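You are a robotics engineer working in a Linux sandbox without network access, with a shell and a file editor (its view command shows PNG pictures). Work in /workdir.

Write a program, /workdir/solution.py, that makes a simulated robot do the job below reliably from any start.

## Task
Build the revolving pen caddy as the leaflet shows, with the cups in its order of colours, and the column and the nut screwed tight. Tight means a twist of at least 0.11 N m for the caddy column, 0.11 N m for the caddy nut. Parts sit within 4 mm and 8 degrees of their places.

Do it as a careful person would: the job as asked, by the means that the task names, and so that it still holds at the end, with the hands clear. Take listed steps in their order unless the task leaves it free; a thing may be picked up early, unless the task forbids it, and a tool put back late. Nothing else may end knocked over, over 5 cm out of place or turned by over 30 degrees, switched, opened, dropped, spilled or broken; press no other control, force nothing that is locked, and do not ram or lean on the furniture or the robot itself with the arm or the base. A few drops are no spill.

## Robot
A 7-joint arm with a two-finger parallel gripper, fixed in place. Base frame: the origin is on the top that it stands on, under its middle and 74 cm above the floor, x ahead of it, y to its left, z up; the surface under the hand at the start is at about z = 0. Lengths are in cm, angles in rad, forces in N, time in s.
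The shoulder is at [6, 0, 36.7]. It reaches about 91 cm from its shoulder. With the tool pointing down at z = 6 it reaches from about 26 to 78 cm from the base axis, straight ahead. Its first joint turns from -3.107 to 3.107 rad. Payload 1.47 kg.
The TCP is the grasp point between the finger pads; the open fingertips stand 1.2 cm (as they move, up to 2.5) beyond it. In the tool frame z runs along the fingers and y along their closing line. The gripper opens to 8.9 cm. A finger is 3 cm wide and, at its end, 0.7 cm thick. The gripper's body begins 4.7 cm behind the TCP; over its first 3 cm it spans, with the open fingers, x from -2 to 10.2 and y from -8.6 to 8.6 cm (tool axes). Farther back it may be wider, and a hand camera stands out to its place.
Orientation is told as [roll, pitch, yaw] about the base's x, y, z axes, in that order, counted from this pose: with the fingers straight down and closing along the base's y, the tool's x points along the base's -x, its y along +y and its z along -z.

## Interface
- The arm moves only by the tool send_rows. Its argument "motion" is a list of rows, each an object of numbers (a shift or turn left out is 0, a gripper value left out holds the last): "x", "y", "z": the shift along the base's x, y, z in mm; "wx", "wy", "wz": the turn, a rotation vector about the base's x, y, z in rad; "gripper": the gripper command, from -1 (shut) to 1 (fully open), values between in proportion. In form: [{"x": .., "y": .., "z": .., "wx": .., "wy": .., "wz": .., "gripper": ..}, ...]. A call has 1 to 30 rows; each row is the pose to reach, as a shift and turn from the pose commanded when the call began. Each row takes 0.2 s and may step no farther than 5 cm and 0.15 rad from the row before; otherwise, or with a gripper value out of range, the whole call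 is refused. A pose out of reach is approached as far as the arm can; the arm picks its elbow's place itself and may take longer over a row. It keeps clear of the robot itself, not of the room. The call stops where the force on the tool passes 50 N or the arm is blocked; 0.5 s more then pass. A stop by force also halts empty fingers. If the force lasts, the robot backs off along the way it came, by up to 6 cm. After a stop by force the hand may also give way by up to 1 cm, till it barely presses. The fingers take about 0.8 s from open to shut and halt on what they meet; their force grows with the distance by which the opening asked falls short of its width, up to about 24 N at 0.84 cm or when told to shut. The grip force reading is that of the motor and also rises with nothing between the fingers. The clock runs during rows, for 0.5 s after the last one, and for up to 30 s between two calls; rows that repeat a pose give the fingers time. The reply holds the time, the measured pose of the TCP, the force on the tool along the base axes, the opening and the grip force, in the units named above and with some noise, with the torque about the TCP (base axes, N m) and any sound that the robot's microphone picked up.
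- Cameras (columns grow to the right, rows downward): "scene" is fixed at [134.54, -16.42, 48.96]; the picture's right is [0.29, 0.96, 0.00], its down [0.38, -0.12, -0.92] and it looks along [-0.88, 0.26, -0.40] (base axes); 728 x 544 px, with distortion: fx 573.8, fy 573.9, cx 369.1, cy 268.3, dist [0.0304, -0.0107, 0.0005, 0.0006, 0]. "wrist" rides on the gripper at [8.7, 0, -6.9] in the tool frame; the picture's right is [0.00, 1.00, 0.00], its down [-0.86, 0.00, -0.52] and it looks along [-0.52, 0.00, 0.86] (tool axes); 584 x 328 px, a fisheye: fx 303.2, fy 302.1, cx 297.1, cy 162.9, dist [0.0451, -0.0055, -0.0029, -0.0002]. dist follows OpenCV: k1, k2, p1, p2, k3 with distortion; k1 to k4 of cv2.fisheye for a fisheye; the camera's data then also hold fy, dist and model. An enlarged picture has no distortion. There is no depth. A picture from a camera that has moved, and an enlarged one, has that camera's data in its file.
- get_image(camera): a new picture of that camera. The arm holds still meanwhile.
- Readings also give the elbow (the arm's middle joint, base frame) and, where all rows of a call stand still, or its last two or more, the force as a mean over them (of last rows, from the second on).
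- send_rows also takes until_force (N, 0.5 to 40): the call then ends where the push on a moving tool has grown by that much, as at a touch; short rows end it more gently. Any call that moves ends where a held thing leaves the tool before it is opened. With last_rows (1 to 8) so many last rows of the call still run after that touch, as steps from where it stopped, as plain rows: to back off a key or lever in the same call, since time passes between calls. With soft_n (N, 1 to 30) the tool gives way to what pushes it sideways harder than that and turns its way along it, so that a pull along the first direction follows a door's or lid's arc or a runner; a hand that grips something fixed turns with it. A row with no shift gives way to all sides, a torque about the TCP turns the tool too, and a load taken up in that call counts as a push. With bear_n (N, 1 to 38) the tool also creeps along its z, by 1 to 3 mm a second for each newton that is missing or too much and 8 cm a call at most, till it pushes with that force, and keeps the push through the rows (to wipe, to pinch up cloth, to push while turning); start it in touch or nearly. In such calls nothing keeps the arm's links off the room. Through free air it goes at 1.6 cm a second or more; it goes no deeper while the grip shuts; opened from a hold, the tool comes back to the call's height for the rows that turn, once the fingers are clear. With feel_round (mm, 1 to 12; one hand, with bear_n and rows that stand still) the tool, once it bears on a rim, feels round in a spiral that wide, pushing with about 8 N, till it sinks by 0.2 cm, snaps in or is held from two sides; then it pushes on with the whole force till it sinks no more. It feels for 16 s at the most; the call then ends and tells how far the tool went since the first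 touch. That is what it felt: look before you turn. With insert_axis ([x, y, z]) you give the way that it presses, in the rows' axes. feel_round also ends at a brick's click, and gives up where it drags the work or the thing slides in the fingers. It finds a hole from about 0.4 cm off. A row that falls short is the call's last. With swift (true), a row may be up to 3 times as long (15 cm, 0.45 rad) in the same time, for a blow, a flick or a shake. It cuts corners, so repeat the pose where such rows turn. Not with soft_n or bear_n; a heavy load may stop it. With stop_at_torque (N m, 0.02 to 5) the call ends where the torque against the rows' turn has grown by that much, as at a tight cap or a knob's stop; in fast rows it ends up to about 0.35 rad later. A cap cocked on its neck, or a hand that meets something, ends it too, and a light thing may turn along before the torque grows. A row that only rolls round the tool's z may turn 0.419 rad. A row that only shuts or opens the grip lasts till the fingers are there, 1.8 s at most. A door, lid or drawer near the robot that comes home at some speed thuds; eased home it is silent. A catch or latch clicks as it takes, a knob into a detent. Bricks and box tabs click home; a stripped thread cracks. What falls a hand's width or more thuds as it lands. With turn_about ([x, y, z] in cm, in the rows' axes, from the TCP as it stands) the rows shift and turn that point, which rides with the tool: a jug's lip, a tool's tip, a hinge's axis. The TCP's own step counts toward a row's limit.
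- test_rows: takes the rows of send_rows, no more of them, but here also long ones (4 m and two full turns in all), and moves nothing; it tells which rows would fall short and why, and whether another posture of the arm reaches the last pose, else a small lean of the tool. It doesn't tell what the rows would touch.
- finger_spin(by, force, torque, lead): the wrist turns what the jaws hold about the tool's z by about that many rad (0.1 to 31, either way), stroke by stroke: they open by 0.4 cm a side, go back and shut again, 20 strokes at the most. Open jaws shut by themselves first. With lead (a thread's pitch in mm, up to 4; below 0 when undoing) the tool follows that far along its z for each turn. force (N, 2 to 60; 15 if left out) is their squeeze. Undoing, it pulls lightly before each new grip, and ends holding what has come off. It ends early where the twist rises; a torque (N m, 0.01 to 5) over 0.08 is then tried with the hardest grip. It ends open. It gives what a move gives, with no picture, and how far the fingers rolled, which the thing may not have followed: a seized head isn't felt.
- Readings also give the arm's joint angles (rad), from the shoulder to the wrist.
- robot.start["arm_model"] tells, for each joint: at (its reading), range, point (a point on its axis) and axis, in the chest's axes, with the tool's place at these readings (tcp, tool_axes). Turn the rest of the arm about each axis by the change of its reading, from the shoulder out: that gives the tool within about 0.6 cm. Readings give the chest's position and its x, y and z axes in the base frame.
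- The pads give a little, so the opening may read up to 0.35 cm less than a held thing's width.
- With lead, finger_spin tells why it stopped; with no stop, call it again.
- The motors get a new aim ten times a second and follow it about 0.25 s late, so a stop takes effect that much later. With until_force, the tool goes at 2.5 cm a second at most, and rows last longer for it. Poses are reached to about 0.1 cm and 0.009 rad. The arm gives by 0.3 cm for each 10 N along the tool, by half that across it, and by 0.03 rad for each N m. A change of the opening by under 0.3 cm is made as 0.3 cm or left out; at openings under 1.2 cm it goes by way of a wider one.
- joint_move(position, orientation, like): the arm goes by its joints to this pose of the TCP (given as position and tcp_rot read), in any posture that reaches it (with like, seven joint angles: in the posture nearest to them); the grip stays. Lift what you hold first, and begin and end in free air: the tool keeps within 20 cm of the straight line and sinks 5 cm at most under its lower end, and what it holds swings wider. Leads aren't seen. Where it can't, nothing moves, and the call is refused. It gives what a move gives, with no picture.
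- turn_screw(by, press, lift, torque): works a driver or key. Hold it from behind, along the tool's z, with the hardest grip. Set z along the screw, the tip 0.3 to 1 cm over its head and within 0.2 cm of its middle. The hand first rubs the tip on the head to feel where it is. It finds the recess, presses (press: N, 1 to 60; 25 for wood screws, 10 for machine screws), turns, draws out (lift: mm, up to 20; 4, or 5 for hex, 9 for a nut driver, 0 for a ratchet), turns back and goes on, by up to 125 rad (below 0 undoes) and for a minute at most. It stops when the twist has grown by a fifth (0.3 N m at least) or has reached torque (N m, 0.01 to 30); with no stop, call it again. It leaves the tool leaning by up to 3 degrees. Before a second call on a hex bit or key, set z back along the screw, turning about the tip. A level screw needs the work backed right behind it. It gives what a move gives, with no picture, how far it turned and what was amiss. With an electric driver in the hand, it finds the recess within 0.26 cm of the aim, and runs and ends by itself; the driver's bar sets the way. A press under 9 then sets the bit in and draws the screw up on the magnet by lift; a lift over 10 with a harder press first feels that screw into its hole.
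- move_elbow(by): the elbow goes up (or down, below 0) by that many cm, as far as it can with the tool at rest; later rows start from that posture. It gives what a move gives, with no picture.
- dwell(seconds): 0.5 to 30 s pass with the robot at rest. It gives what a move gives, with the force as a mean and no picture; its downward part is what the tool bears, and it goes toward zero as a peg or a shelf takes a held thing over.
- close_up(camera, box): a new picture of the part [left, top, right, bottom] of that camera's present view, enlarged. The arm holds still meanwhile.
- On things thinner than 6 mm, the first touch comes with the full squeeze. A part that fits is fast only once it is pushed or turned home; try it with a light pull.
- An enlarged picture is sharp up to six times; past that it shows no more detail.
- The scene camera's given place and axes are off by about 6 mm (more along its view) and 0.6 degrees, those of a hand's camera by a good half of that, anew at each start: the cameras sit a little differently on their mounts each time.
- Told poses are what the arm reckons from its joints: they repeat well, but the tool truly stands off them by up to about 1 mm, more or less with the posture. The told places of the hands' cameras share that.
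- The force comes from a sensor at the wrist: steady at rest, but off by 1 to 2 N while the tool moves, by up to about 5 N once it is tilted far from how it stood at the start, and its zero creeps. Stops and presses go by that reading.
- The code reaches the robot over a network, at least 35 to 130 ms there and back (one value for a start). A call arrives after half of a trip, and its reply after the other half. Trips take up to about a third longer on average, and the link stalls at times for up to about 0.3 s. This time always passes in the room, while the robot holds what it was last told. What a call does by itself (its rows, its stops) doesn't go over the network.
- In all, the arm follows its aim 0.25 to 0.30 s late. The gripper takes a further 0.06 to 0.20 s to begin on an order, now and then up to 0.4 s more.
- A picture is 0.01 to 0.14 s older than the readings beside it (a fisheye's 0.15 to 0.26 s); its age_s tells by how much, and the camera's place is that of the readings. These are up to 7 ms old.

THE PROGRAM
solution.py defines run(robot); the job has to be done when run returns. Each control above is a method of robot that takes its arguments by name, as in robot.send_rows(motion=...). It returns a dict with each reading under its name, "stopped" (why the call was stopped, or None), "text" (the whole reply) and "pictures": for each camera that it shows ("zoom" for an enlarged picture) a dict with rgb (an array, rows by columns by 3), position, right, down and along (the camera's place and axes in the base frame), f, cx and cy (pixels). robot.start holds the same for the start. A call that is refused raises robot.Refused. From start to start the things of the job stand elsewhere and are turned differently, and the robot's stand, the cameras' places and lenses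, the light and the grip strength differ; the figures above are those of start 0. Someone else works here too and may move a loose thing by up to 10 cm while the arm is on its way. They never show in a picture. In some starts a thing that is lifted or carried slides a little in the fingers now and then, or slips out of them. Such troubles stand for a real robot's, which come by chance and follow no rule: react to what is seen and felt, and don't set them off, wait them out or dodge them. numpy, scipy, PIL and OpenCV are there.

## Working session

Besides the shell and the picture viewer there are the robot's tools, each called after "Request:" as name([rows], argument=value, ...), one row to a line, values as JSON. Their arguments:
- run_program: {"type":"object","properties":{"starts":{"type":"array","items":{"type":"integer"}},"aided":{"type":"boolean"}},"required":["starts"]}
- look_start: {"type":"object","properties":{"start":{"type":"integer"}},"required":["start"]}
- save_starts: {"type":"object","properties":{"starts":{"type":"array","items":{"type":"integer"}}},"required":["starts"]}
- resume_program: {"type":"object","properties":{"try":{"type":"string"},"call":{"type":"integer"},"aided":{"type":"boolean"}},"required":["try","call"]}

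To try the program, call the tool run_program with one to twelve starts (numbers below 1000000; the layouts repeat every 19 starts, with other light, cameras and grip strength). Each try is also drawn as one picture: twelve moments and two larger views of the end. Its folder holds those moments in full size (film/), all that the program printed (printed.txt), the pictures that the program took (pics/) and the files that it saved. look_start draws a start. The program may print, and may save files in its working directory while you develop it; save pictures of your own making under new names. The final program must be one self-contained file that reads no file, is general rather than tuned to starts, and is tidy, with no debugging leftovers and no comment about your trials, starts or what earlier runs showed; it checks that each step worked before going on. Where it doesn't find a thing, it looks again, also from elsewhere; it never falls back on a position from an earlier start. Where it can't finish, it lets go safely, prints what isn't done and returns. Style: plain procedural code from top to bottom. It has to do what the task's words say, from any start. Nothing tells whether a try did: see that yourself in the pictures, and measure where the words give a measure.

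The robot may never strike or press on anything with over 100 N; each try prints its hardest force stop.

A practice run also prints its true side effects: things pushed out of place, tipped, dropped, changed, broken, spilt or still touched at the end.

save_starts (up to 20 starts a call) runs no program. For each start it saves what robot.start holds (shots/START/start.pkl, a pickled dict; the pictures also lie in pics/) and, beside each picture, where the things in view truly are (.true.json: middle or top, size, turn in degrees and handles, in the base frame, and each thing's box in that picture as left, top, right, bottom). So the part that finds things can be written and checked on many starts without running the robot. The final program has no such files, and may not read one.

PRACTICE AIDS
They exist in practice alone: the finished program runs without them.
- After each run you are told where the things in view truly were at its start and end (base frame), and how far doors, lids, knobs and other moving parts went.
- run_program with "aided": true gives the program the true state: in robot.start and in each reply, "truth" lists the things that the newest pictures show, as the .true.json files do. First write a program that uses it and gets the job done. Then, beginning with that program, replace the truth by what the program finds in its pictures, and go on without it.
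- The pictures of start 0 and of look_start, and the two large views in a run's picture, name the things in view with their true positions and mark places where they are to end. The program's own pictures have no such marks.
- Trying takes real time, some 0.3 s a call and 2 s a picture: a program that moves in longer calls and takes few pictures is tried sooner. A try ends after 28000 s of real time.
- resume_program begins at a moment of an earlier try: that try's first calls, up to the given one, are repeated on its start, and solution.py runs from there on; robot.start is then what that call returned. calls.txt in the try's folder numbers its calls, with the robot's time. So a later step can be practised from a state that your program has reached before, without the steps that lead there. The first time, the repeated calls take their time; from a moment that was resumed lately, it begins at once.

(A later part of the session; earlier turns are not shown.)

Request:
run_program(starts=[23,26,27,29,30,31,34,35,37,38,51,55], aided=true)

```text
start 23: the program ran to its end; ended at 1221 s after 630 calls; force stops 0; side effects: none; picture: runs/012_start23/film.png
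truly, at the start (base frame, cm): bearing ring middle [45.5, -16.8, 1.5], turned 126.0 degrees; large deck middle [25.5, -13.5, 2.5], turned 90.0 degrees; brass collar middle [44.2, -24.5, 1.2], turned 107.0 degrees; small deck middle [41.5, -3.5, 2.1], turned 90.0 degrees; red pen cup middle [23.3, 20.9, 4.9], turned 72.0 degrees; yellow pen cup middle [44.2, 21.4, 4.9], turned 98.0 degrees; green pen cup middle [46.4, 43.3, 4.9], turned 93.0 degrees; blue pen cup middle [19.5, 39.0, 4.9], turned 90.0 degrees; orange pen cup middle [28.6, 38.3, 4.9], turned 140.0 degrees; clip pot middle [38.1, 20.3, 2.4], turned -6.0 degrees; clip pot middle [38.5, 13.2, 2.4], turned 155.0 degrees; clip pot middle [38.5, 40.7, 2.4], turned 152.0 degrees; clip pot middle [40.9, 28.2, 2.4], turned 179.0 degrees; caddy column middle [36.5, 30.0, 6.8], turned 90.0 degrees; caddy nut middle [38.0, 34.3, 2.4], turned -161.0 degrees
truly, at the end (base frame, cm): large deck middle [26.5, 10.1, 5.3], turned -169.0 degrees; brass collar middle [26.5, 10.1, 7.4], turned 105.0 degrees; small deck middle [26.5, 10.1, 16.7], turned 158.0 degrees; red pen cup middle [23.7, 4.1, 8.3], turned -28.0 degrees; yellow pen cup middle [31.4, 5.5, 8.3], turned 50.0 degrees; green pen cup middle [32.4, 13.2, 8.3], turned 122.0 degrees; blue pen cup middle [25.3, 16.5, 8.3], turned 55.0 degrees; orange pen cup middle [20.0, 10.9, 8.3], turned 100.0 degrees; clip pot middle [30.0, 8.7, 17.6], turned -99.0 degrees; clip pot middle [25.2, 6.7, 17.6], turned -167.0 degrees; clip pot middle [23.1, 11.5, 17.6], turned -111.0 degrees; clip pot middle [27.9, 13.6, 17.6], turned -104.0 degrees; caddy column middle [26.5, 10.1, 13.5], turned 73.0 degrees; caddy nut middle [26.5, 10.1, 19.8], turned 64.0 degrees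; caddy foot middle [26.5, 10.1, 5.0], turned 88.0 degrees; caddy kit board middle [31.5, 10.0, 1.5], turned 90.0 degrees
Trying again: the fingers missed the large deck
Trying again: dev drop large deck
Trying again: the collar is not in the fingers
Trying again: the collar is not in the fingers
Trying again: dev drop column
Trying again: dev drop blue cup
The caddy is built.
done 16 calls 631 cpu 137

start 26: the program ran to its end; ended at 1388 s after 690 calls; force stops 0; side effects: none; picture: runs/012_start26/film.png
truly, at the start (base frame, cm): bearing ring middle [43.9, 7.2, 1.5], turned 179.0 degrees; large deck middle [25.5, -13.5, 2.5], turned 90.0 degrees; brass collar middle [30.4, 0.5, 1.4], turned 117.0 degrees; small deck middle [41.5, -3.5, 2.1], turned 90.0 degrees; red pen cup middle [40.3, 18.0, 4.9], turned 30.0 degrees; yellow pen cup middle [24.1, 31.7, 4.9], turned 104.0 degrees; green pen cup middle [40.7, 41.5, 4.9], turned -10.0 degrees; blue pen cup middle [19.5, 39.0, 4.9], turned 90.0 degrees; orange pen cup middle [21.9, 20.7, 4.9], turned 159.0 degrees; clip pot middle [44.5, -27.3, 1.6], turned -2.0 degrees; clip pot middle [39.9, 35.4, 2.4], turned 76.0 degrees; clip pot middle [31.7, 22.0, 2.4], turned -44.0 degrees; clip pot middle [40.8, 24.7, 2.4], turned -94.0 degrees; caddy column middle [36.5, 30.0, 6.8], turned 90.0 degrees; caddy nut middle [35.2, 35.1, 2.4], turned 111.0 degrees
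truly, at the end (base frame, cm): large deck middle [26.5, 10.1, 5.3], turned -171.0 degrees; brass collar middle [26.5, 10.1, 7.4], turned 132.0 degrees; small deck middle [26.5, 10.1, 16.7], turned 156.0 degrees; red pen cup middle [23.4, 4.2, 8.3], turned 121.0 degrees; yellow pen cup middle [31.2, 5.3, 8.3], turned 20.0 degrees; green pen cup middle [32.4, 13.1, 8.3], turned 6.0 degrees; blue pen cup middle [25.5, 16.6, 8.3], turned 12.0 degrees; orange pen cup middle [20.0, 11.1, 8.3], turned 123.0 degrees; clip pot middle [23.1, 11.7, 17.6], turned 144.0 degrees; clip pot middle [25.0, 6.7, 17.6], turned -50.0 degrees; clip pot middle [29.9, 8.5, 17.6], turned 31.0 degrees; clip pot middle [28.0, 13.5, 17.6], turned 162.0 degrees; caddy column middle [26.5, 10.0, 13.5], turned 63.0 degrees; caddy nut middle [26.5, 10.0, 19.8], turned 16.0 degrees; caddy foot middle [26.5, 10.0, 5.0], turned 90.0 degrees; caddy kit board middle [31.5, 10.0, 1.5], turned 90.0 degrees
Trying again: dev drop large deck
Trying again: dev drop column
Trying again: dev drop pot
Trying again: the pot is not in the fingers
The caddy is built.
done 16 calls 691 cpu 190

start 27: the program ran to its end; ended at 1067 s after 538 calls; force stops 0; side effects: none; picture: runs/012_start27/film.png
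truly, at the start (base frame, cm): bearing ring middle [52.1, -16.2, 1.5], turned -80.0 degrees; large deck middle [30.5, -13.5, 2.5], turned 90.0 degrees; brass collar middle [54.2, -22.3, 1.0], turned 110.0 degrees; small deck middle [46.5, -3.5, 2.1], turned 90.0 degrees; red pen cup middle [51.2, 39.3, 4.9], turned -144.0 degrees; yellow pen cup middle [26.0, 27.4, 4.9], turned -1.0 degrees; green pen cup middle [34.9, 39.0, 4.9], turned -163.0 degrees; blue pen cup middle [24.5, 39.0, 4.9], turned 90.0 degrees; orange pen cup middle [51.2, 31.6, 4.9], turned 95.0 degrees; clip pot middle [51.7, 25.8, 2.4], turned -83.0 degrees; clip pot middle [45.2, 15.0, 2.4], turned -34.0 degrees; clip pot middle [54.4, 20.1, 1.9], turned -154.0 degrees; clip pot middle [34.1, 20.3, 2.4], turned -120.0 degrees; caddy column middle [41.5, 30.0, 6.8], turned 90.0 degrees; caddy nut middle [40.3, 5.3, 2.4], turned -168.0 degrees; leaflet middle [5.4, 36.6, 13.7], turned 110.0 degrees
truly, at the end (base frame, cm): large deck middle [31.5, 10.0, 5.3], turned 109.0 degrees; brass collar middle [31.5, 10.0, 7.4], turned 150.0 degrees; small deck middle [31.5, 10.0, 16.7], turned 158.0 degrees; red pen cup middle [25.2, 11.8, 8.3], turned 78.0 degrees; yellow pen cup middle [27.7, 4.6, 8.3], turned 66.0 degrees; green pen cup middle [35.5, 4.6, 8.3], turned 98.0 degrees; blue pen cup middle [37.7, 12.1, 8.3], turned 49.0 degrees; orange pen cup middle [31.3, 16.6, 8.3], turned 91.0 degrees; clip pot middle [34.9, 8.7, 17.6], turned -174.0 degrees; clip pot middle [32.9, 13.5, 17.6], turned 44.0 degrees; clip pot middle [28.1, 11.4, 17.6], turned -176.0 degrees; clip pot middle [30.1, 6.6, 17.6], turned -85.0 degrees; caddy column middle [31.5, 10.0, 13.5], turned 83.0 degrees; caddy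 nut middle [31.5, 10.0, 19.8], turned -164.0 degrees; caddy foot middle [31.5, 10.0, 5.0], turned 90.0 degrees; caddy kit board middle [36.5, 10.0, 1.5], turned 90.0 degrees
Trying again: dev drop column
Trying again: dev drop orange cup
Trying again: dev drop small deck
The caddy is built.
done 16 calls 539 cpu 81

start 29: the program ran to its end; ended at 461 s after 238 calls; force stops 0; side effects: none; picture: runs/012_start29/film.png
truly, at the start (base frame, cm): bearing ring middle [52.8, 23.2, 1.5], turned -144.0 degrees; large deck middle [73.5, 5.5, 2.5], turned -180.0 degrees; brass collar middle [84.8, 22.1, 1.1], turned 77.0 degrees; small deck middle [63.5, 21.5, 2.1], turned -180.0 degrees; red pen cup middle [21.0, 8.0, 4.9], turned -180.0 degrees; yellow pen cup middle [28.1, 0.4, 4.9], turned -65.0 degrees; green pen cup middle [36.0, 18.3, 4.9], turned -37.0 degrees; blue pen cup middle [21.0, -0.5, 4.9], turned 180.0 degrees; orange pen cup middle [23.3, 27.2, 4.9], turned 159.0 degrees; clip pot middle [39.0, 10.5, 2.4], turned -157.0 degrees; clip pot middle [43.2, 19.5, 2.4], turned -93.0 degrees; clip pot middle [31.5, 31.0, 1.6], turned -4.0 degrees; clip pot middle [35.2, 1.6, 2.4], turned -173.0 degrees; caddy column middle [30.0, 16.5, 6.8], turned -180.0 degrees; caddy nut middle [12.5, 23.1, 1.5], turned 172.0 degrees; caddy kit board middle [50.0, 11.5, 1.5], turned 180.0 degrees
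truly, at the end (base frame, cm): large deck middle [50.0, 6.5, 5.3], turned 172.0 degrees; brass collar middle [84.8, 22.1, 1.1], turned 77.0 degrees; small deck middle [63.5, 21.5, 2.1], turned -180.0 degrees; red pen cup middle [21.0, 8.0, 4.9], turned -180.0 degrees; yellow pen cup middle [28.1, 0.4, 4.9], turned -65.0 degrees; green pen cup middle [36.0, 18.3, 4.9], turned -37.0 degrees; blue pen cup middle [21.0, -0.5, 4.9], turned -180.0 degrees; orange pen cup middle [23.3, 27.2, 4.9], turned 159.0 degrees; clip pot middle [38.9, 25.4, 2.4], turned -107.0 degrees; clip pot middle [43.2, 19.5, 2.4], turned -93.0 degrees; clip pot middle [31.5, 31.0, 1.6], turned -4.0 degrees; clip pot middle [35.2, 1.6, 2.4], turned -173.0 degrees; caddy column middle [30.0, 16.5, 6.8], turned -180.0 degrees; caddy nut middle [12.5, 23.1, 1.5], turned 172.0 degrees; caddy foot middle [50.0, 6.5, 5.0], turned 180.0 degrees; caddy kit board middle [50.0, 11.5, 1.5], turned -180.0 degrees
Trying again: there is no way to grip the pot
Trying again: there is no way to grip the pot
Trying again: there is no way to grip the pot
Trying again: there is no way to grip the collar
Trying again: there is no way to grip the collar
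Trying again: there is no way to grip the collar
Trying again: there is no way to grip the collar
Trying again: there is no way to grip the collar
RuntimeError('dev limit')
done 3 calls 239 cpu 162

start 30: the program ran to its end; ended at 1200 s after 636 calls; force stops 0; side effects: none; picture: runs/012_start30/film.png
truly, at the start (base frame, cm): bearing ring middle [55.8, 15.9, 1.5], turned -145.0 degrees; large deck middle [34.6, 8.5, 2.5], turned 135.0 degrees; brass collar middle [47.7, 14.7, 1.4], turned -125.0 degrees; small deck middle [38.9, 26.9, 2.1], turned 135.0 degrees; red pen cup middle [4.1, 40.4, 4.9], turned -64.0 degrees; yellow pen cup middle [-0.9, 32.9, 4.9], turned -148.0 degrees; green pen cup middle [26.0, 48.1, 4.9], turned -87.0 degrees; blue pen cup middle [-6.7, 41.4, 4.9], turned 135.0 degrees; orange pen cup middle [3.4, 57.3, 4.9], turned 27.0 degrees; clip pot middle [43.7, 19.0, 2.4], turned 37.0 degrees; clip pot middle [16.0, 60.5, 2.0], turned -50.0 degrees; clip pot middle [11.2, 36.0, 2.4], turned -100.0 degrees; clip pot middle [5.3, 64.7, 1.6], turned 47.0 degrees; caddy column middle [11.6, 47.0, 6.8], turned 135.0 degrees; caddy nut middle [16.5, 43.6, 2.4], turned -31.0 degrees; caddy foot middle [18.7, 25.8, 5.0], turned 135.0 degrees
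truly, at the end (base frame, cm): large deck middle [21.7, 28.7, 5.3], turned 148.0 degrees; brass collar middle [21.7, 28.7, 7.4], turned -92.0 degrees; small deck middle [21.8, 28.7, 16.7], turned -164.0 degrees; red pen cup middle [17.4, 33.8, 8.3], turned -126.0 degrees; yellow pen cup middle [15.6, 26.1, 8.3], turned -130.0 degrees; green pen cup middle [22.3, 22.1, 8.3], turned -167.0 degrees; blue pen cup middle [28.1, 27.1, 8.3], turned 79.0 degrees; orange pen cup middle [25.2, 34.4, 8.3], turned -7.0 degrees; clip pot middle [25.4, 29.7, 17.6], turned 163.0 degrees; clip pot middle [22.8, 25.1, 17.6], turned 0.0 degrees; clip pot middle [20.7, 32.2, 17.6], turned 176.0 degrees; clip pot middle [18.2, 27.6, 17.6], turned 55.0 degrees; caddy column middle [21.7, 28.7, 13.5], turned 98.0 degrees; caddy nut middle [21.7, 28.7, 19.8], turned -112.0 degrees; caddy foot middle [21.7, 28.7, 5.0], turned 132.0 degrees; caddy kit board middle [22.3, 29.4, 1.5], turned 135.0 degrees
Trying again: dev drop column
Trying again: dev drop blue cup
Trying again: the orange cup does not sit in its place
Trying again: dev drop pot
The caddy is built.
done 16 calls 637 cpu 117

start 31: the program ran to its end; ended at 1071 s after 524 calls; force stops 0; side effects: none; picture: runs/012_start31/film.png
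truly, at the start (base frame, cm): bearing ring middle [47.6, -15.9, 1.5], turned 14.0 degrees; large deck middle [30.5, -13.5, 2.5], turned 90.0 degrees; brass collar middle [43.4, 8.2, 1.4], turned -120.0 degrees; small deck middle [46.5, -3.5, 2.1], turned 90.0 degrees; red pen cup middle [32.4, 20.6, 4.9], turned 8.0 degrees; yellow pen cup middle [42.8, 23.8, 4.9], turned 63.0 degrees; green pen cup middle [44.9, 43.4, 4.9], turned -68.0 degrees; blue pen cup middle [24.5, 39.0, 4.9], turned 90.0 degrees; orange pen cup middle [33.1, 28.2, 4.9], turned 170.0 degrees; clip pot middle [48.9, 14.1, 2.4], turned 169.0 degrees; clip pot middle [41.3, 34.5, 2.4], turned -99.0 degrees; clip pot middle [51.8, 19.1, 2.4], turned 179.0 degrees; clip pot middle [35.1, 40.3, 2.4], turned -39.0 degrees; caddy column middle [41.5, 30.0, 6.8], turned 90.0 degrees; caddy nut middle [52.0, 39.3, 2.4], turned -34.0 degrees; caddy kit board middle [36.5, 10.0, 1.5], turned 90.0 degrees
truly, at the end (base frame, cm): large deck middle [31.5, 10.0, 5.3], turned 111.0 degrees; brass collar middle [31.5, 10.0, 7.4], turned -105.0 degrees; small deck middle [31.5, 10.0, 16.7], turned 162.0 degrees; red pen cup middle [25.2, 11.6, 8.3], turned -32.0 degrees; yellow pen cup middle [28.0, 4.4, 8.3], turned -63.0 degrees; green pen cup middle [35.7, 4.9, 8.3], turned -144.0 degrees; blue pen cup middle [37.7, 12.4, 8.3], turned 86.0 degrees; orange pen cup middle [31.1, 16.6, 8.3], turned 164.0 degrees; clip pot middle [32.7, 13.6, 17.6], turned 141.0 degrees; clip pot middle [35.1, 9.0, 17.6], turned -32.0 degrees; clip pot middle [28.0, 11.2, 17.6], turned -92.0 degrees; clip pot middle [30.5, 6.6, 17.6], turned -165.0 degrees; caddy column middle [31.5, 10.0, 13.5], turned 76.0 degrees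; caddy nut middle [31.5, 10.0, 19.8], turned -68.0 degrees; caddy foot middle [31.5, 10.0, 5.0], turned 90.0 degrees; caddy kit board middle [36.5, 10.0, 1.5], turned 90.0 degrees
Trying again: dev drop blue cup
Trying again: dev drop yellow cup
Trying again: dev drop pot
The caddy is built.
done 16 calls 525 cpu 81

start 34: the program ran to its end; ended at 1439 s after 727 calls; force stops 0; side effects: none; picture: runs/012_start34/film.png
truly, at the start (base frame, cm): bearing ring middle [76.5, 9.2, 1.5], turned 46.0 degrees; large deck middle [73.5, -4.5, 2.5], turned 180.0 degrees; brass collar middle [80.0, 19.2, 1.0], turned -95.0 degrees; small deck middle [63.3, 15.5, 2.1], turned 2.0 degrees; red pen cup middle [21.0, -2.0, 4.9], turned -180.0 degrees; yellow pen cup middle [30.0, -10.5, 4.9], turned 180.0 degrees; green pen cup middle [30.0, 15.3, 4.9], turned -89.0 degrees; blue pen cup middle [21.0, -10.5, 4.9], turned 180.0 degrees; orange pen cup middle [31.6, 0.5, 4.9], turned -26.0 degrees; clip pot middle [40.2, 9.7, 2.4], turned 37.0 degrees; clip pot middle [45.9, 9.4, 2.4], turned -95.0 degrees; clip pot middle [54.4, 8.4, 2.4], turned 180.0 degrees; clip pot middle [39.8, 3.7, 2.4], turned 14.0 degrees; caddy column middle [30.0, 6.5, 6.8], turned 180.0 degrees; caddy nut middle [21.0, 4.5, 2.4], turned 125.0 degrees; caddy kit board middle [50.0, 1.5, 1.5], turned 180.0 degrees
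truly, at the end (base frame, cm): large deck middle [50.1, -3.5, 5.3], turned -129.0 degrees; brass collar middle [50.1, -3.5, 7.4], turned 95.0 degrees; small deck middle [50.1, -3.5, 16.7], turned 44.0 degrees; red pen cup middle [44.5, -7.2, 8.3], turned 112.0 degrees; yellow pen cup middle [51.7, -9.9, 8.3], turned 127.0 degrees; green pen cup middle [56.7, -3.9, 8.3], turned -146.0 degrees; blue pen cup middle [52.4, 2.6, 8.3], turned -132.0 degrees; orange pen cup middle [44.9, 0.7, 8.3], turned -28.0 degrees; clip pot middle [47.6, -0.8, 17.6], turned -70.0 degrees; clip pot middle [52.7, -6.2, 17.6], turned -93.0 degrees; clip pot middle [52.8, -0.9, 17.6], turned 179.0 degrees; clip pot middle [47.4, -6.0, 17.6], turned -56.0 degrees; caddy column middle [50.0, -3.5, 13.5], turned 32.0 degrees; caddy nut middle [50.0, -3.5, 19.8], turned 169.0 degrees; caddy foot middle [50.0, -3.5, 5.0], turned 180.0 degrees; caddy kit board middle [50.0, 1.5, 1.5], turned 180.0 degrees
Trying again: dev drop column
Trying again: the column is not to be found
Trying again: dev drop red cup
Trying again: dev drop small deck
The caddy is built.
done 16 calls 728 cpu 206

start 35: the program ran to its end; ended at 1130 s after 572 calls; force stops 0; side effects: none; picture: runs/012_start35/film.png
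truly, at the start (base frame, cm): bearing ring middle [52.0, -15.3, 1.5], turned 12.0 degrees; large deck middle [35.0, -21.5, 2.5], turned -92.0 degrees; brass collar middle [52.2, -22.0, 1.4], turned 135.0 degrees; small deck middle [46.5, -3.5, 2.1], turned 90.0 degrees; red pen cup middle [42.1, 39.3, 4.9], turned 59.0 degrees; yellow pen cup middle [48.9, 19.7, 4.9], turned -77.0 degrees; green pen cup middle [47.5, 28.9, 4.9], turned -59.0 degrees; blue pen cup middle [24.5, 39.0, 4.9], turned 90.0 degrees; orange pen cup middle [42.3, 12.2, 4.9], turned -169.0 degrees; clip pot middle [35.6, 31.8, 2.4], turned 106.0 degrees; clip pot middle [33.1, 22.5, 2.4], turned 73.0 degrees; clip pot middle [50.9, 12.7, 2.4], turned 39.0 degrees; clip pot middle [54.8, 5.3, 1.9], turned 171.0 degrees; caddy column middle [41.5, 30.0, 6.8], turned 90.0 degrees; caddy nut middle [42.5, 18.8, 2.4], turned 146.0 degrees; caddy kit board middle [36.5, 10.0, 1.5], turned 90.0 degrees
truly, at the end (base frame, cm): large deck middle [31.2, 10.1, 5.3], turned -38.0 degrees; brass collar middle [31.2, 10.1, 7.4], turned -178.0 degrees; small deck middle [31.2, 10.1, 16.7], turned 75.0 degrees; red pen cup middle [25.0, 12.3, 8.3], turned -13.0 degrees; yellow pen cup middle [27.1, 4.9, 8.3], turned 166.0 degrees; green pen cup middle [34.8, 4.6, 8.3], turned -144.0 degrees; blue pen cup middle [37.6, 11.9, 8.3], turned 43.0 degrees; orange pen cup middle [31.4, 16.6, 8.3], turned -150.0 degrees; clip pot middle [27.6, 11.1, 17.6], turned 156.0 degrees; clip pot middle [30.3, 6.6, 17.6], turned 102.0 degrees; clip pot middle [34.8, 9.1, 17.6], turned -10.0 degrees; clip pot middle [32.2, 13.7, 17.6], turned 92.0 degrees; caddy column middle [31.2, 10.1, 13.5], turned 60.0 degrees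; caddy nut middle [31.2, 10.1, 19.8], turned -114.0 degrees; caddy foot middle [31.2, 10.1, 5.0], turned 86.0 degrees; caddy kit board middle [36.5, 10.0, 1.5], turned 90.0 degrees
Trying again: dev drop column
Trying again: the arm was the held thing left the tool; the commanded pose is now the measured one
Trying again: dev drop red cup
Trying again: dev drop nut
The caddy is built.
done 16 calls 573 cpu 125

start 37: the program ran to its end; ended at 1498 s after 766 calls; force stops 0; side effects: none; picture: runs/012_start37/film.png
truly, at the start (base frame, cm): bearing ring middle [46.9, -15.7, 1.5], turned -24.0 degrees; large deck middle [25.5, -13.5, 2.5], turned 90.0 degrees; brass collar middle [46.4, -24.6, 1.1], turned 122.0 degrees; small deck middle [41.5, -3.5, 2.1], turned 90.0 degrees; red pen cup middle [49.9, 50.5, 2.4], turned 5.0 degrees; yellow pen cup middle [37.3, 7.2, 4.9], turned -141.0 degrees; green pen cup middle [27.0, 34.6, 4.9], turned -82.0 degrees; blue pen cup middle [19.5, 39.0, 4.9], turned 90.0 degrees; orange pen cup middle [29.3, 26.9, 4.9], turned 40.0 degrees; clip pot middle [46.0, 21.5, 2.4], turned -25.0 degrees; clip pot middle [21.3, 24.2, 2.4], turned 14.0 degrees; clip pot middle [38.5, 15.2, 2.4], turned -57.0 degrees; clip pot middle [38.1, 36.7, 2.4], turned -102.0 degrees; caddy column middle [36.5, 30.0, 6.8], turned 90.0 degrees; caddy nut middle [28.2, 44.6, 1.7], turned 90.0 degrees; caddy kit board middle [31.5, 10.0, 1.5], turned 90.0 degrees
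truly, at the end (base frame, cm): large deck middle [26.6, 10.0, 5.3], turned 117.0 degrees; brass collar middle [26.6, 10.0, 7.4], turned 67.0 degrees; small deck middle [26.6, 10.0, 16.7], turned 165.0 degrees; red pen cup middle [20.1, 11.0, 8.3], turned 91.0 degrees; yellow pen cup middle [23.5, 4.1, 8.3], turned -37.0 degrees; green pen cup middle [31.3, 5.3, 8.3], turned 177.0 degrees; blue pen cup middle [32.5, 13.0, 8.3], turned 38.0 degrees; orange pen cup middle [25.5, 16.6, 8.3], turned 53.0 degrees; clip pot middle [27.5, 13.7, 17.6], turned 54.0 degrees; clip pot middle [30.2, 9.0, 17.6], turned -90.0 degrees; clip pot middle [25.6, 6.5, 17.6], turned 12.0 degrees; clip pot middle [22.9, 11.0, 17.6], turned -4.0 degrees; caddy column middle [26.5, 10.0, 13.5], turned 61.0 degrees; caddy nut middle [26.5, 10.0, 19.8], turned 122.0 degrees; caddy foot middle [26.5, 10.0, 5.0], turned 90.0 degrees; caddy kit board middle [31.5, 10.0, 1.5], turned 90.0 degrees
Trying again: dev drop ring
Trying again: dev drop large deck
Trying again: dev drop column
Trying again: there is no way to set the red cup down
Trying again: the fingers missed the nut
Trying again: the fingers missed the nut
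Trying again: the fingers missed the nut
The caddy is built.
done 16 calls 767 cpu 213

start 38: the program ran to its end; ended at 802 s after 451 calls; force stops 0; side effects: none; picture: runs/012_start38/film.png
truly, at the start (base frame, cm): bearing ring middle [49.8, 1.1, 1.5], turned 2.0 degrees; large deck middle [26.5, 14.5, 2.5], turned 0.0 degrees; brass collar middle [25.8, 0.1, 1.4], turned -91.0 degrees; small deck middle [36.5, -1.5, 2.1], turned 0.0 degrees; red pen cup middle [70.6, 17.0, 4.9], turned -125.0 degrees; yellow pen cup middle [52.9, -5.8, 4.9], turned -32.0 degrees; green pen cup middle [82.7, -3.7, 4.9], turned 72.0 degrees; blue pen cup middle [79.0, 20.5, 4.9], turned 0.0 degrees; orange pen cup middle [79.8, 4.4, 4.9], turned -138.0 degrees; clip pot middle [62.5, 14.3, 2.4], turned 128.0 degrees; clip pot middle [40.5, 10.0, 2.4], turned -87.0 degrees; clip pot middle [64.2, -9.6, 1.9], turned 150.0 degrees; clip pot middle [65.3, 2.5, 2.4], turned 139.0 degrees; caddy column middle [70.0, 3.5, 6.8], turned 0.0 degrees; caddy nut middle [57.7, 3.5, 2.4], turned -131.0 degrees; caddy foot middle [50.0, 13.5, 5.0], turned 0.0 degrees
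truly, at the end (base frame, cm): large deck middle [50.0, 13.5, 5.3], turned 36.0 degrees; small deck middle [49.9, 13.5, 16.7], turned 59.0 degrees; red pen cup middle [43.7, 15.5, 8.3], turned -179.0 degrees; yellow pen cup middle [46.1, 8.2, 8.3], turned 26.0 degrees; green pen cup middle [53.9, 8.1, 8.3], turned -110.0 degrees; blue pen cup middle [56.3, 15.5, 8.3], turned 130.0 degrees; orange pen cup middle [50.0, 20.1, 8.3], turned 134.0 degrees; clip pot middle [62.5, 14.3, 2.4], turned 128.0 degrees; clip pot middle [44.8, -0.2, 2.4], turned -33.0 degrees; clip pot middle [64.2, -9.7, 1.9], turned 149.0 degrees; clip pot middle [65.3, 2.5, 2.4], turned 139.0 degrees; caddy column middle [50.0, 13.5, 13.5], turned 15.0 degrees; caddy nut middle [57.4, 3.7, 2.4], turned 140.0 degrees; caddy foot middle [50.0, 13.5, 5.0], turned 0.0 degrees; caddy kit board middle [50.0, 8.5, 1.5], turned 0.0 degrees; leaflet middle [74.0, 45.1, 13.3], turned -12.0 degrees
Trying again: dev drop collar
Trying again: dev drop column
Trying again: dev drop blue cup
Trying again: there is no way to grip the nut
Trying again: there is no way to grip the nut
Trying again: there is no way to grip the nut
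Trying again: there is no way to grip the nut
Trying again: there is no way to grip the nut
RuntimeError('dev limit')
done 11 calls 452 cpu 125

start 51: the program ran to its end; ended at 1924 s after 951 calls; force stops 0; side effects: none; picture: runs/012_start51/film.png
truly, at the start (base frame, cm): bearing ring middle [44.0, -14.5, 1.5], turned 90.0 degrees; large deck middle [25.5, -13.5, 2.5], turned 90.0 degrees; brass collar middle [43.7, -22.1, 1.4], turned 130.0 degrees; small deck middle [41.5, -3.5, 2.1], turned 90.0 degrees; red pen cup middle [27.3, 50.6, 2.4], turned 177.0 degrees; yellow pen cup middle [22.1, 30.1, 4.9], turned 111.0 degrees; green pen cup middle [35.8, 41.9, 4.9], turned -177.0 degrees; blue pen cup middle [19.5, 39.0, 4.9], turned 90.0 degrees; orange pen cup middle [43.2, 28.1, 4.9], turned 48.0 degrees; clip pot middle [26.2, 19.0, 2.4], turned 91.0 degrees; clip pot middle [49.8, 12.9, 1.9], turned 107.0 degrees; clip pot middle [36.2, 21.6, 2.4], turned -24.0 degrees; clip pot middle [51.0, 42.7, 1.6], turned -95.0 degrees; caddy column middle [36.5, 30.0, 6.8], turned 90.0 degrees; caddy nut middle [39.1, 14.9, 2.4], turned 96.0 degrees; leaflet middle [-1.2, 59.0, 13.3], turned 93.0 degrees
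truly, at the end (base frame, cm): large deck middle [26.5, 9.9, 5.3], turned 119.0 degrees; brass collar middle [26.4, 9.9, 7.4], turned -169.0 degrees; small deck middle [26.4, 10.0, 16.7], turned 147.0 degrees; red pen cup middle [19.9, 10.7, 8.3], turned -96.0 degrees; yellow pen cup middle [23.6, 4.0, 8.3], turned 90.0 degrees; green pen cup middle [31.3, 5.4, 8.3], turned 100.0 degrees; blue pen cup middle [32.2, 13.1, 8.3], turned 49.0 degrees; orange pen cup middle [25.2, 16.4, 8.3], turned 78.0 degrees; clip pot middle [29.6, 8.0, 17.6], turned 17.0 degrees; clip pot middle [23.4, 12.0, 17.6], turned 72.0 degrees; clip pot middle [28.4, 13.1, 17.6], turned -14.0 degrees; clip pot middle [24.5, 6.9, 17.6], turned 158.0 degrees; caddy column middle [26.5, 10.0, 13.5], turned 85.0 degrees; caddy nut middle [26.5, 10.0, 19.8], turned 14.0 degrees; caddy foot middle [26.5, 10.0, 5.0], turned 89.0 degrees; caddy kit board middle [31.5, 10.0, 1.5], turned 90.0 degrees
Trying again: dev drop pot
Trying again: dev drop column
Trying again: the column is not to be found
Trying again: the column is not to be found
Trying again: dev drop yellow cup
The caddy is built.
done 16 calls 952 cpu 289

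start 55: the program ran to its end; ended at 1378 s after 749 calls; force stops 0; side effects: none; picture: runs/012_start55/film.png
truly, at the start (base frame, cm): bearing ring middle [75.4, 18.9, 1.2], turned 5.0 degrees; large deck middle [73.5, -4.5, 2.5], turned 180.0 degrees; brass collar middle [76.0, 10.7, 1.4], turned 38.0 degrees; small deck middle [61.5, 14.8, 2.1], turned -48.0 degrees; red pen cup middle [18.4, 0.9, 4.9], turned 63.0 degrees; yellow pen cup middle [38.8, -3.3, 4.9], turned -29.0 degrees; green pen cup middle [27.4, 15.2, 4.9], turned 172.0 degrees; blue pen cup middle [21.0, -10.5, 4.9], turned 180.0 degrees; orange pen cup middle [25.6, -4.1, 4.9], turned -180.0 degrees; clip pot middle [34.0, 17.7, 2.4], turned 79.0 degrees; clip pot middle [45.8, 14.0, 2.4], turned 180.0 degrees; clip pot middle [40.6, 17.6, 2.4], turned 48.0 degrees; clip pot middle [40.0, 6.8, 2.4], turned 22.0 degrees; caddy column middle [30.0, 6.5, 6.8], turned 180.0 degrees; caddy nut middle [20.3, 12.9, 2.4], turned -60.0 degrees; caddy foot middle [50.0, -3.5, 5.0], turned 180.0 degrees
truly, at the end (base frame, cm): large deck middle [50.1, -3.5, 5.3], turned -132.0 degrees; brass collar middle [50.0, -3.6, 7.4], turned -18.0 degrees; small deck middle [61.5, 14.8, 2.1], turned -48.0 degrees; red pen cup middle [18.4, 0.9, 4.9], turned 63.0 degrees; yellow pen cup middle [31.9, -11.6, 4.9], turned -49.0 degrees; green pen cup middle [27.4, 15.2, 4.9], turned 172.0 degrees; blue pen cup middle [21.0, -10.5, 4.9], turned -180.0 degrees; orange pen cup middle [25.6, -4.1, 4.9], turned -180.0 degrees; clip pot middle [34.0, 17.7, 2.4], turned 79.0 degrees; clip pot middle [45.8, 14.0, 2.4], turned -180.0 degrees; clip pot middle [40.6, 17.6, 2.4],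 turned 48.0 degrees; clip pot middle [40.0, 6.8, 2.4], turned 22.0 degrees; caddy column middle [30.0, 6.5, 6.8], turned -165.0 degrees; caddy nut middle [20.3, 12.5, 2.4], turned -91.0 degrees; caddy foot middle [50.0, -3.5, 5.0], turned 180.0 degrees; caddy kit board middle [50.0, 1.5, 1.5], turned -180.0 degrees
Trying again: dev drop large deck
Trying again: the collar is not in the fingers
Trying again: the arm was the held thing left the tool; the commanded pose is now the measured one
Trying again: dev drop column
Trying again: the column is not to be found
Trying again: the column is not to be found
Trying again: the column is not to be found
Trying again: the column is not to be found
RuntimeError('dev limit')
done 4 calls 750 cpu 392
```

```bash
cd /workdir; wc -l src/*.py dev/*.py; ls runs | tail -30
```

```text
    93 src/a_head.py
   365 src/b_arm.py
   436 src/c_eye.py
   258 src/d_look.py
   555 src/e_job.py
    82 dev/base.py
    18 dev/drops.py
    17 dev/e1.py
    32 dev/e2.py
    39 dev/e3.py
    27 dev/e4.py
    30 dev/e5.py
    27 dev/e6.py
    28 dev/e7.py
    37 dev/kin0.py
    35 dev/lib0.py
    19 dev/mkmap.py
    11 dev/mont.py
    12 dev/show.py
    62 dev/simplan.py
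    16 dev/stat.py
     7 dev/sub.py
    27 dev/t1.py
     8 dev/t10.py
     7 dev/t11.py
    57 dev/t12.py
    47 dev/t13.py
    14 dev/t14.py
    31 dev/t15.py
    24 dev/t16.py
    16 dev/t17.py
    17 dev/t18.py
    10 dev/t19.py
    10 dev/t2.py
    11 dev/t20.py
    13 dev/t21.py
     6 dev/t22.py
    14 dev/t23.py
     6 dev/t24.py
    19 dev/t25.py
     7 dev/t26.py
    15 dev/t27.py
    16 dev/t28.py
    14 dev/t29.py
     9 dev/t3.py
     7 dev/t30.py
    10 dev/t31.py
    39 dev/t32.py
     8 dev/t33.py
    34 dev/t4.py
    11 dev/t5.py
    12 dev/t6.py
    10 dev/t7.py
    19 dev/t8.py
    16 dev/t9.py
    72 dev/tail.py
    10 dev/v1.py
    13 dev/v2.py
  2865 total
009_start18
009_start2
009_start3
009_start5
009_start6
009_start9
010_start11
010_start5
011_start19
011_start20
011_start21
011_start22
011_start24
011_start25
011_start28
011_start32
011_start33
011_start36
012_start23
012_start26
012_start27
012_start29
012_start30
012_start31
012_start34
012_start35
012_start37
012_start38
012_start51
012_start55
```

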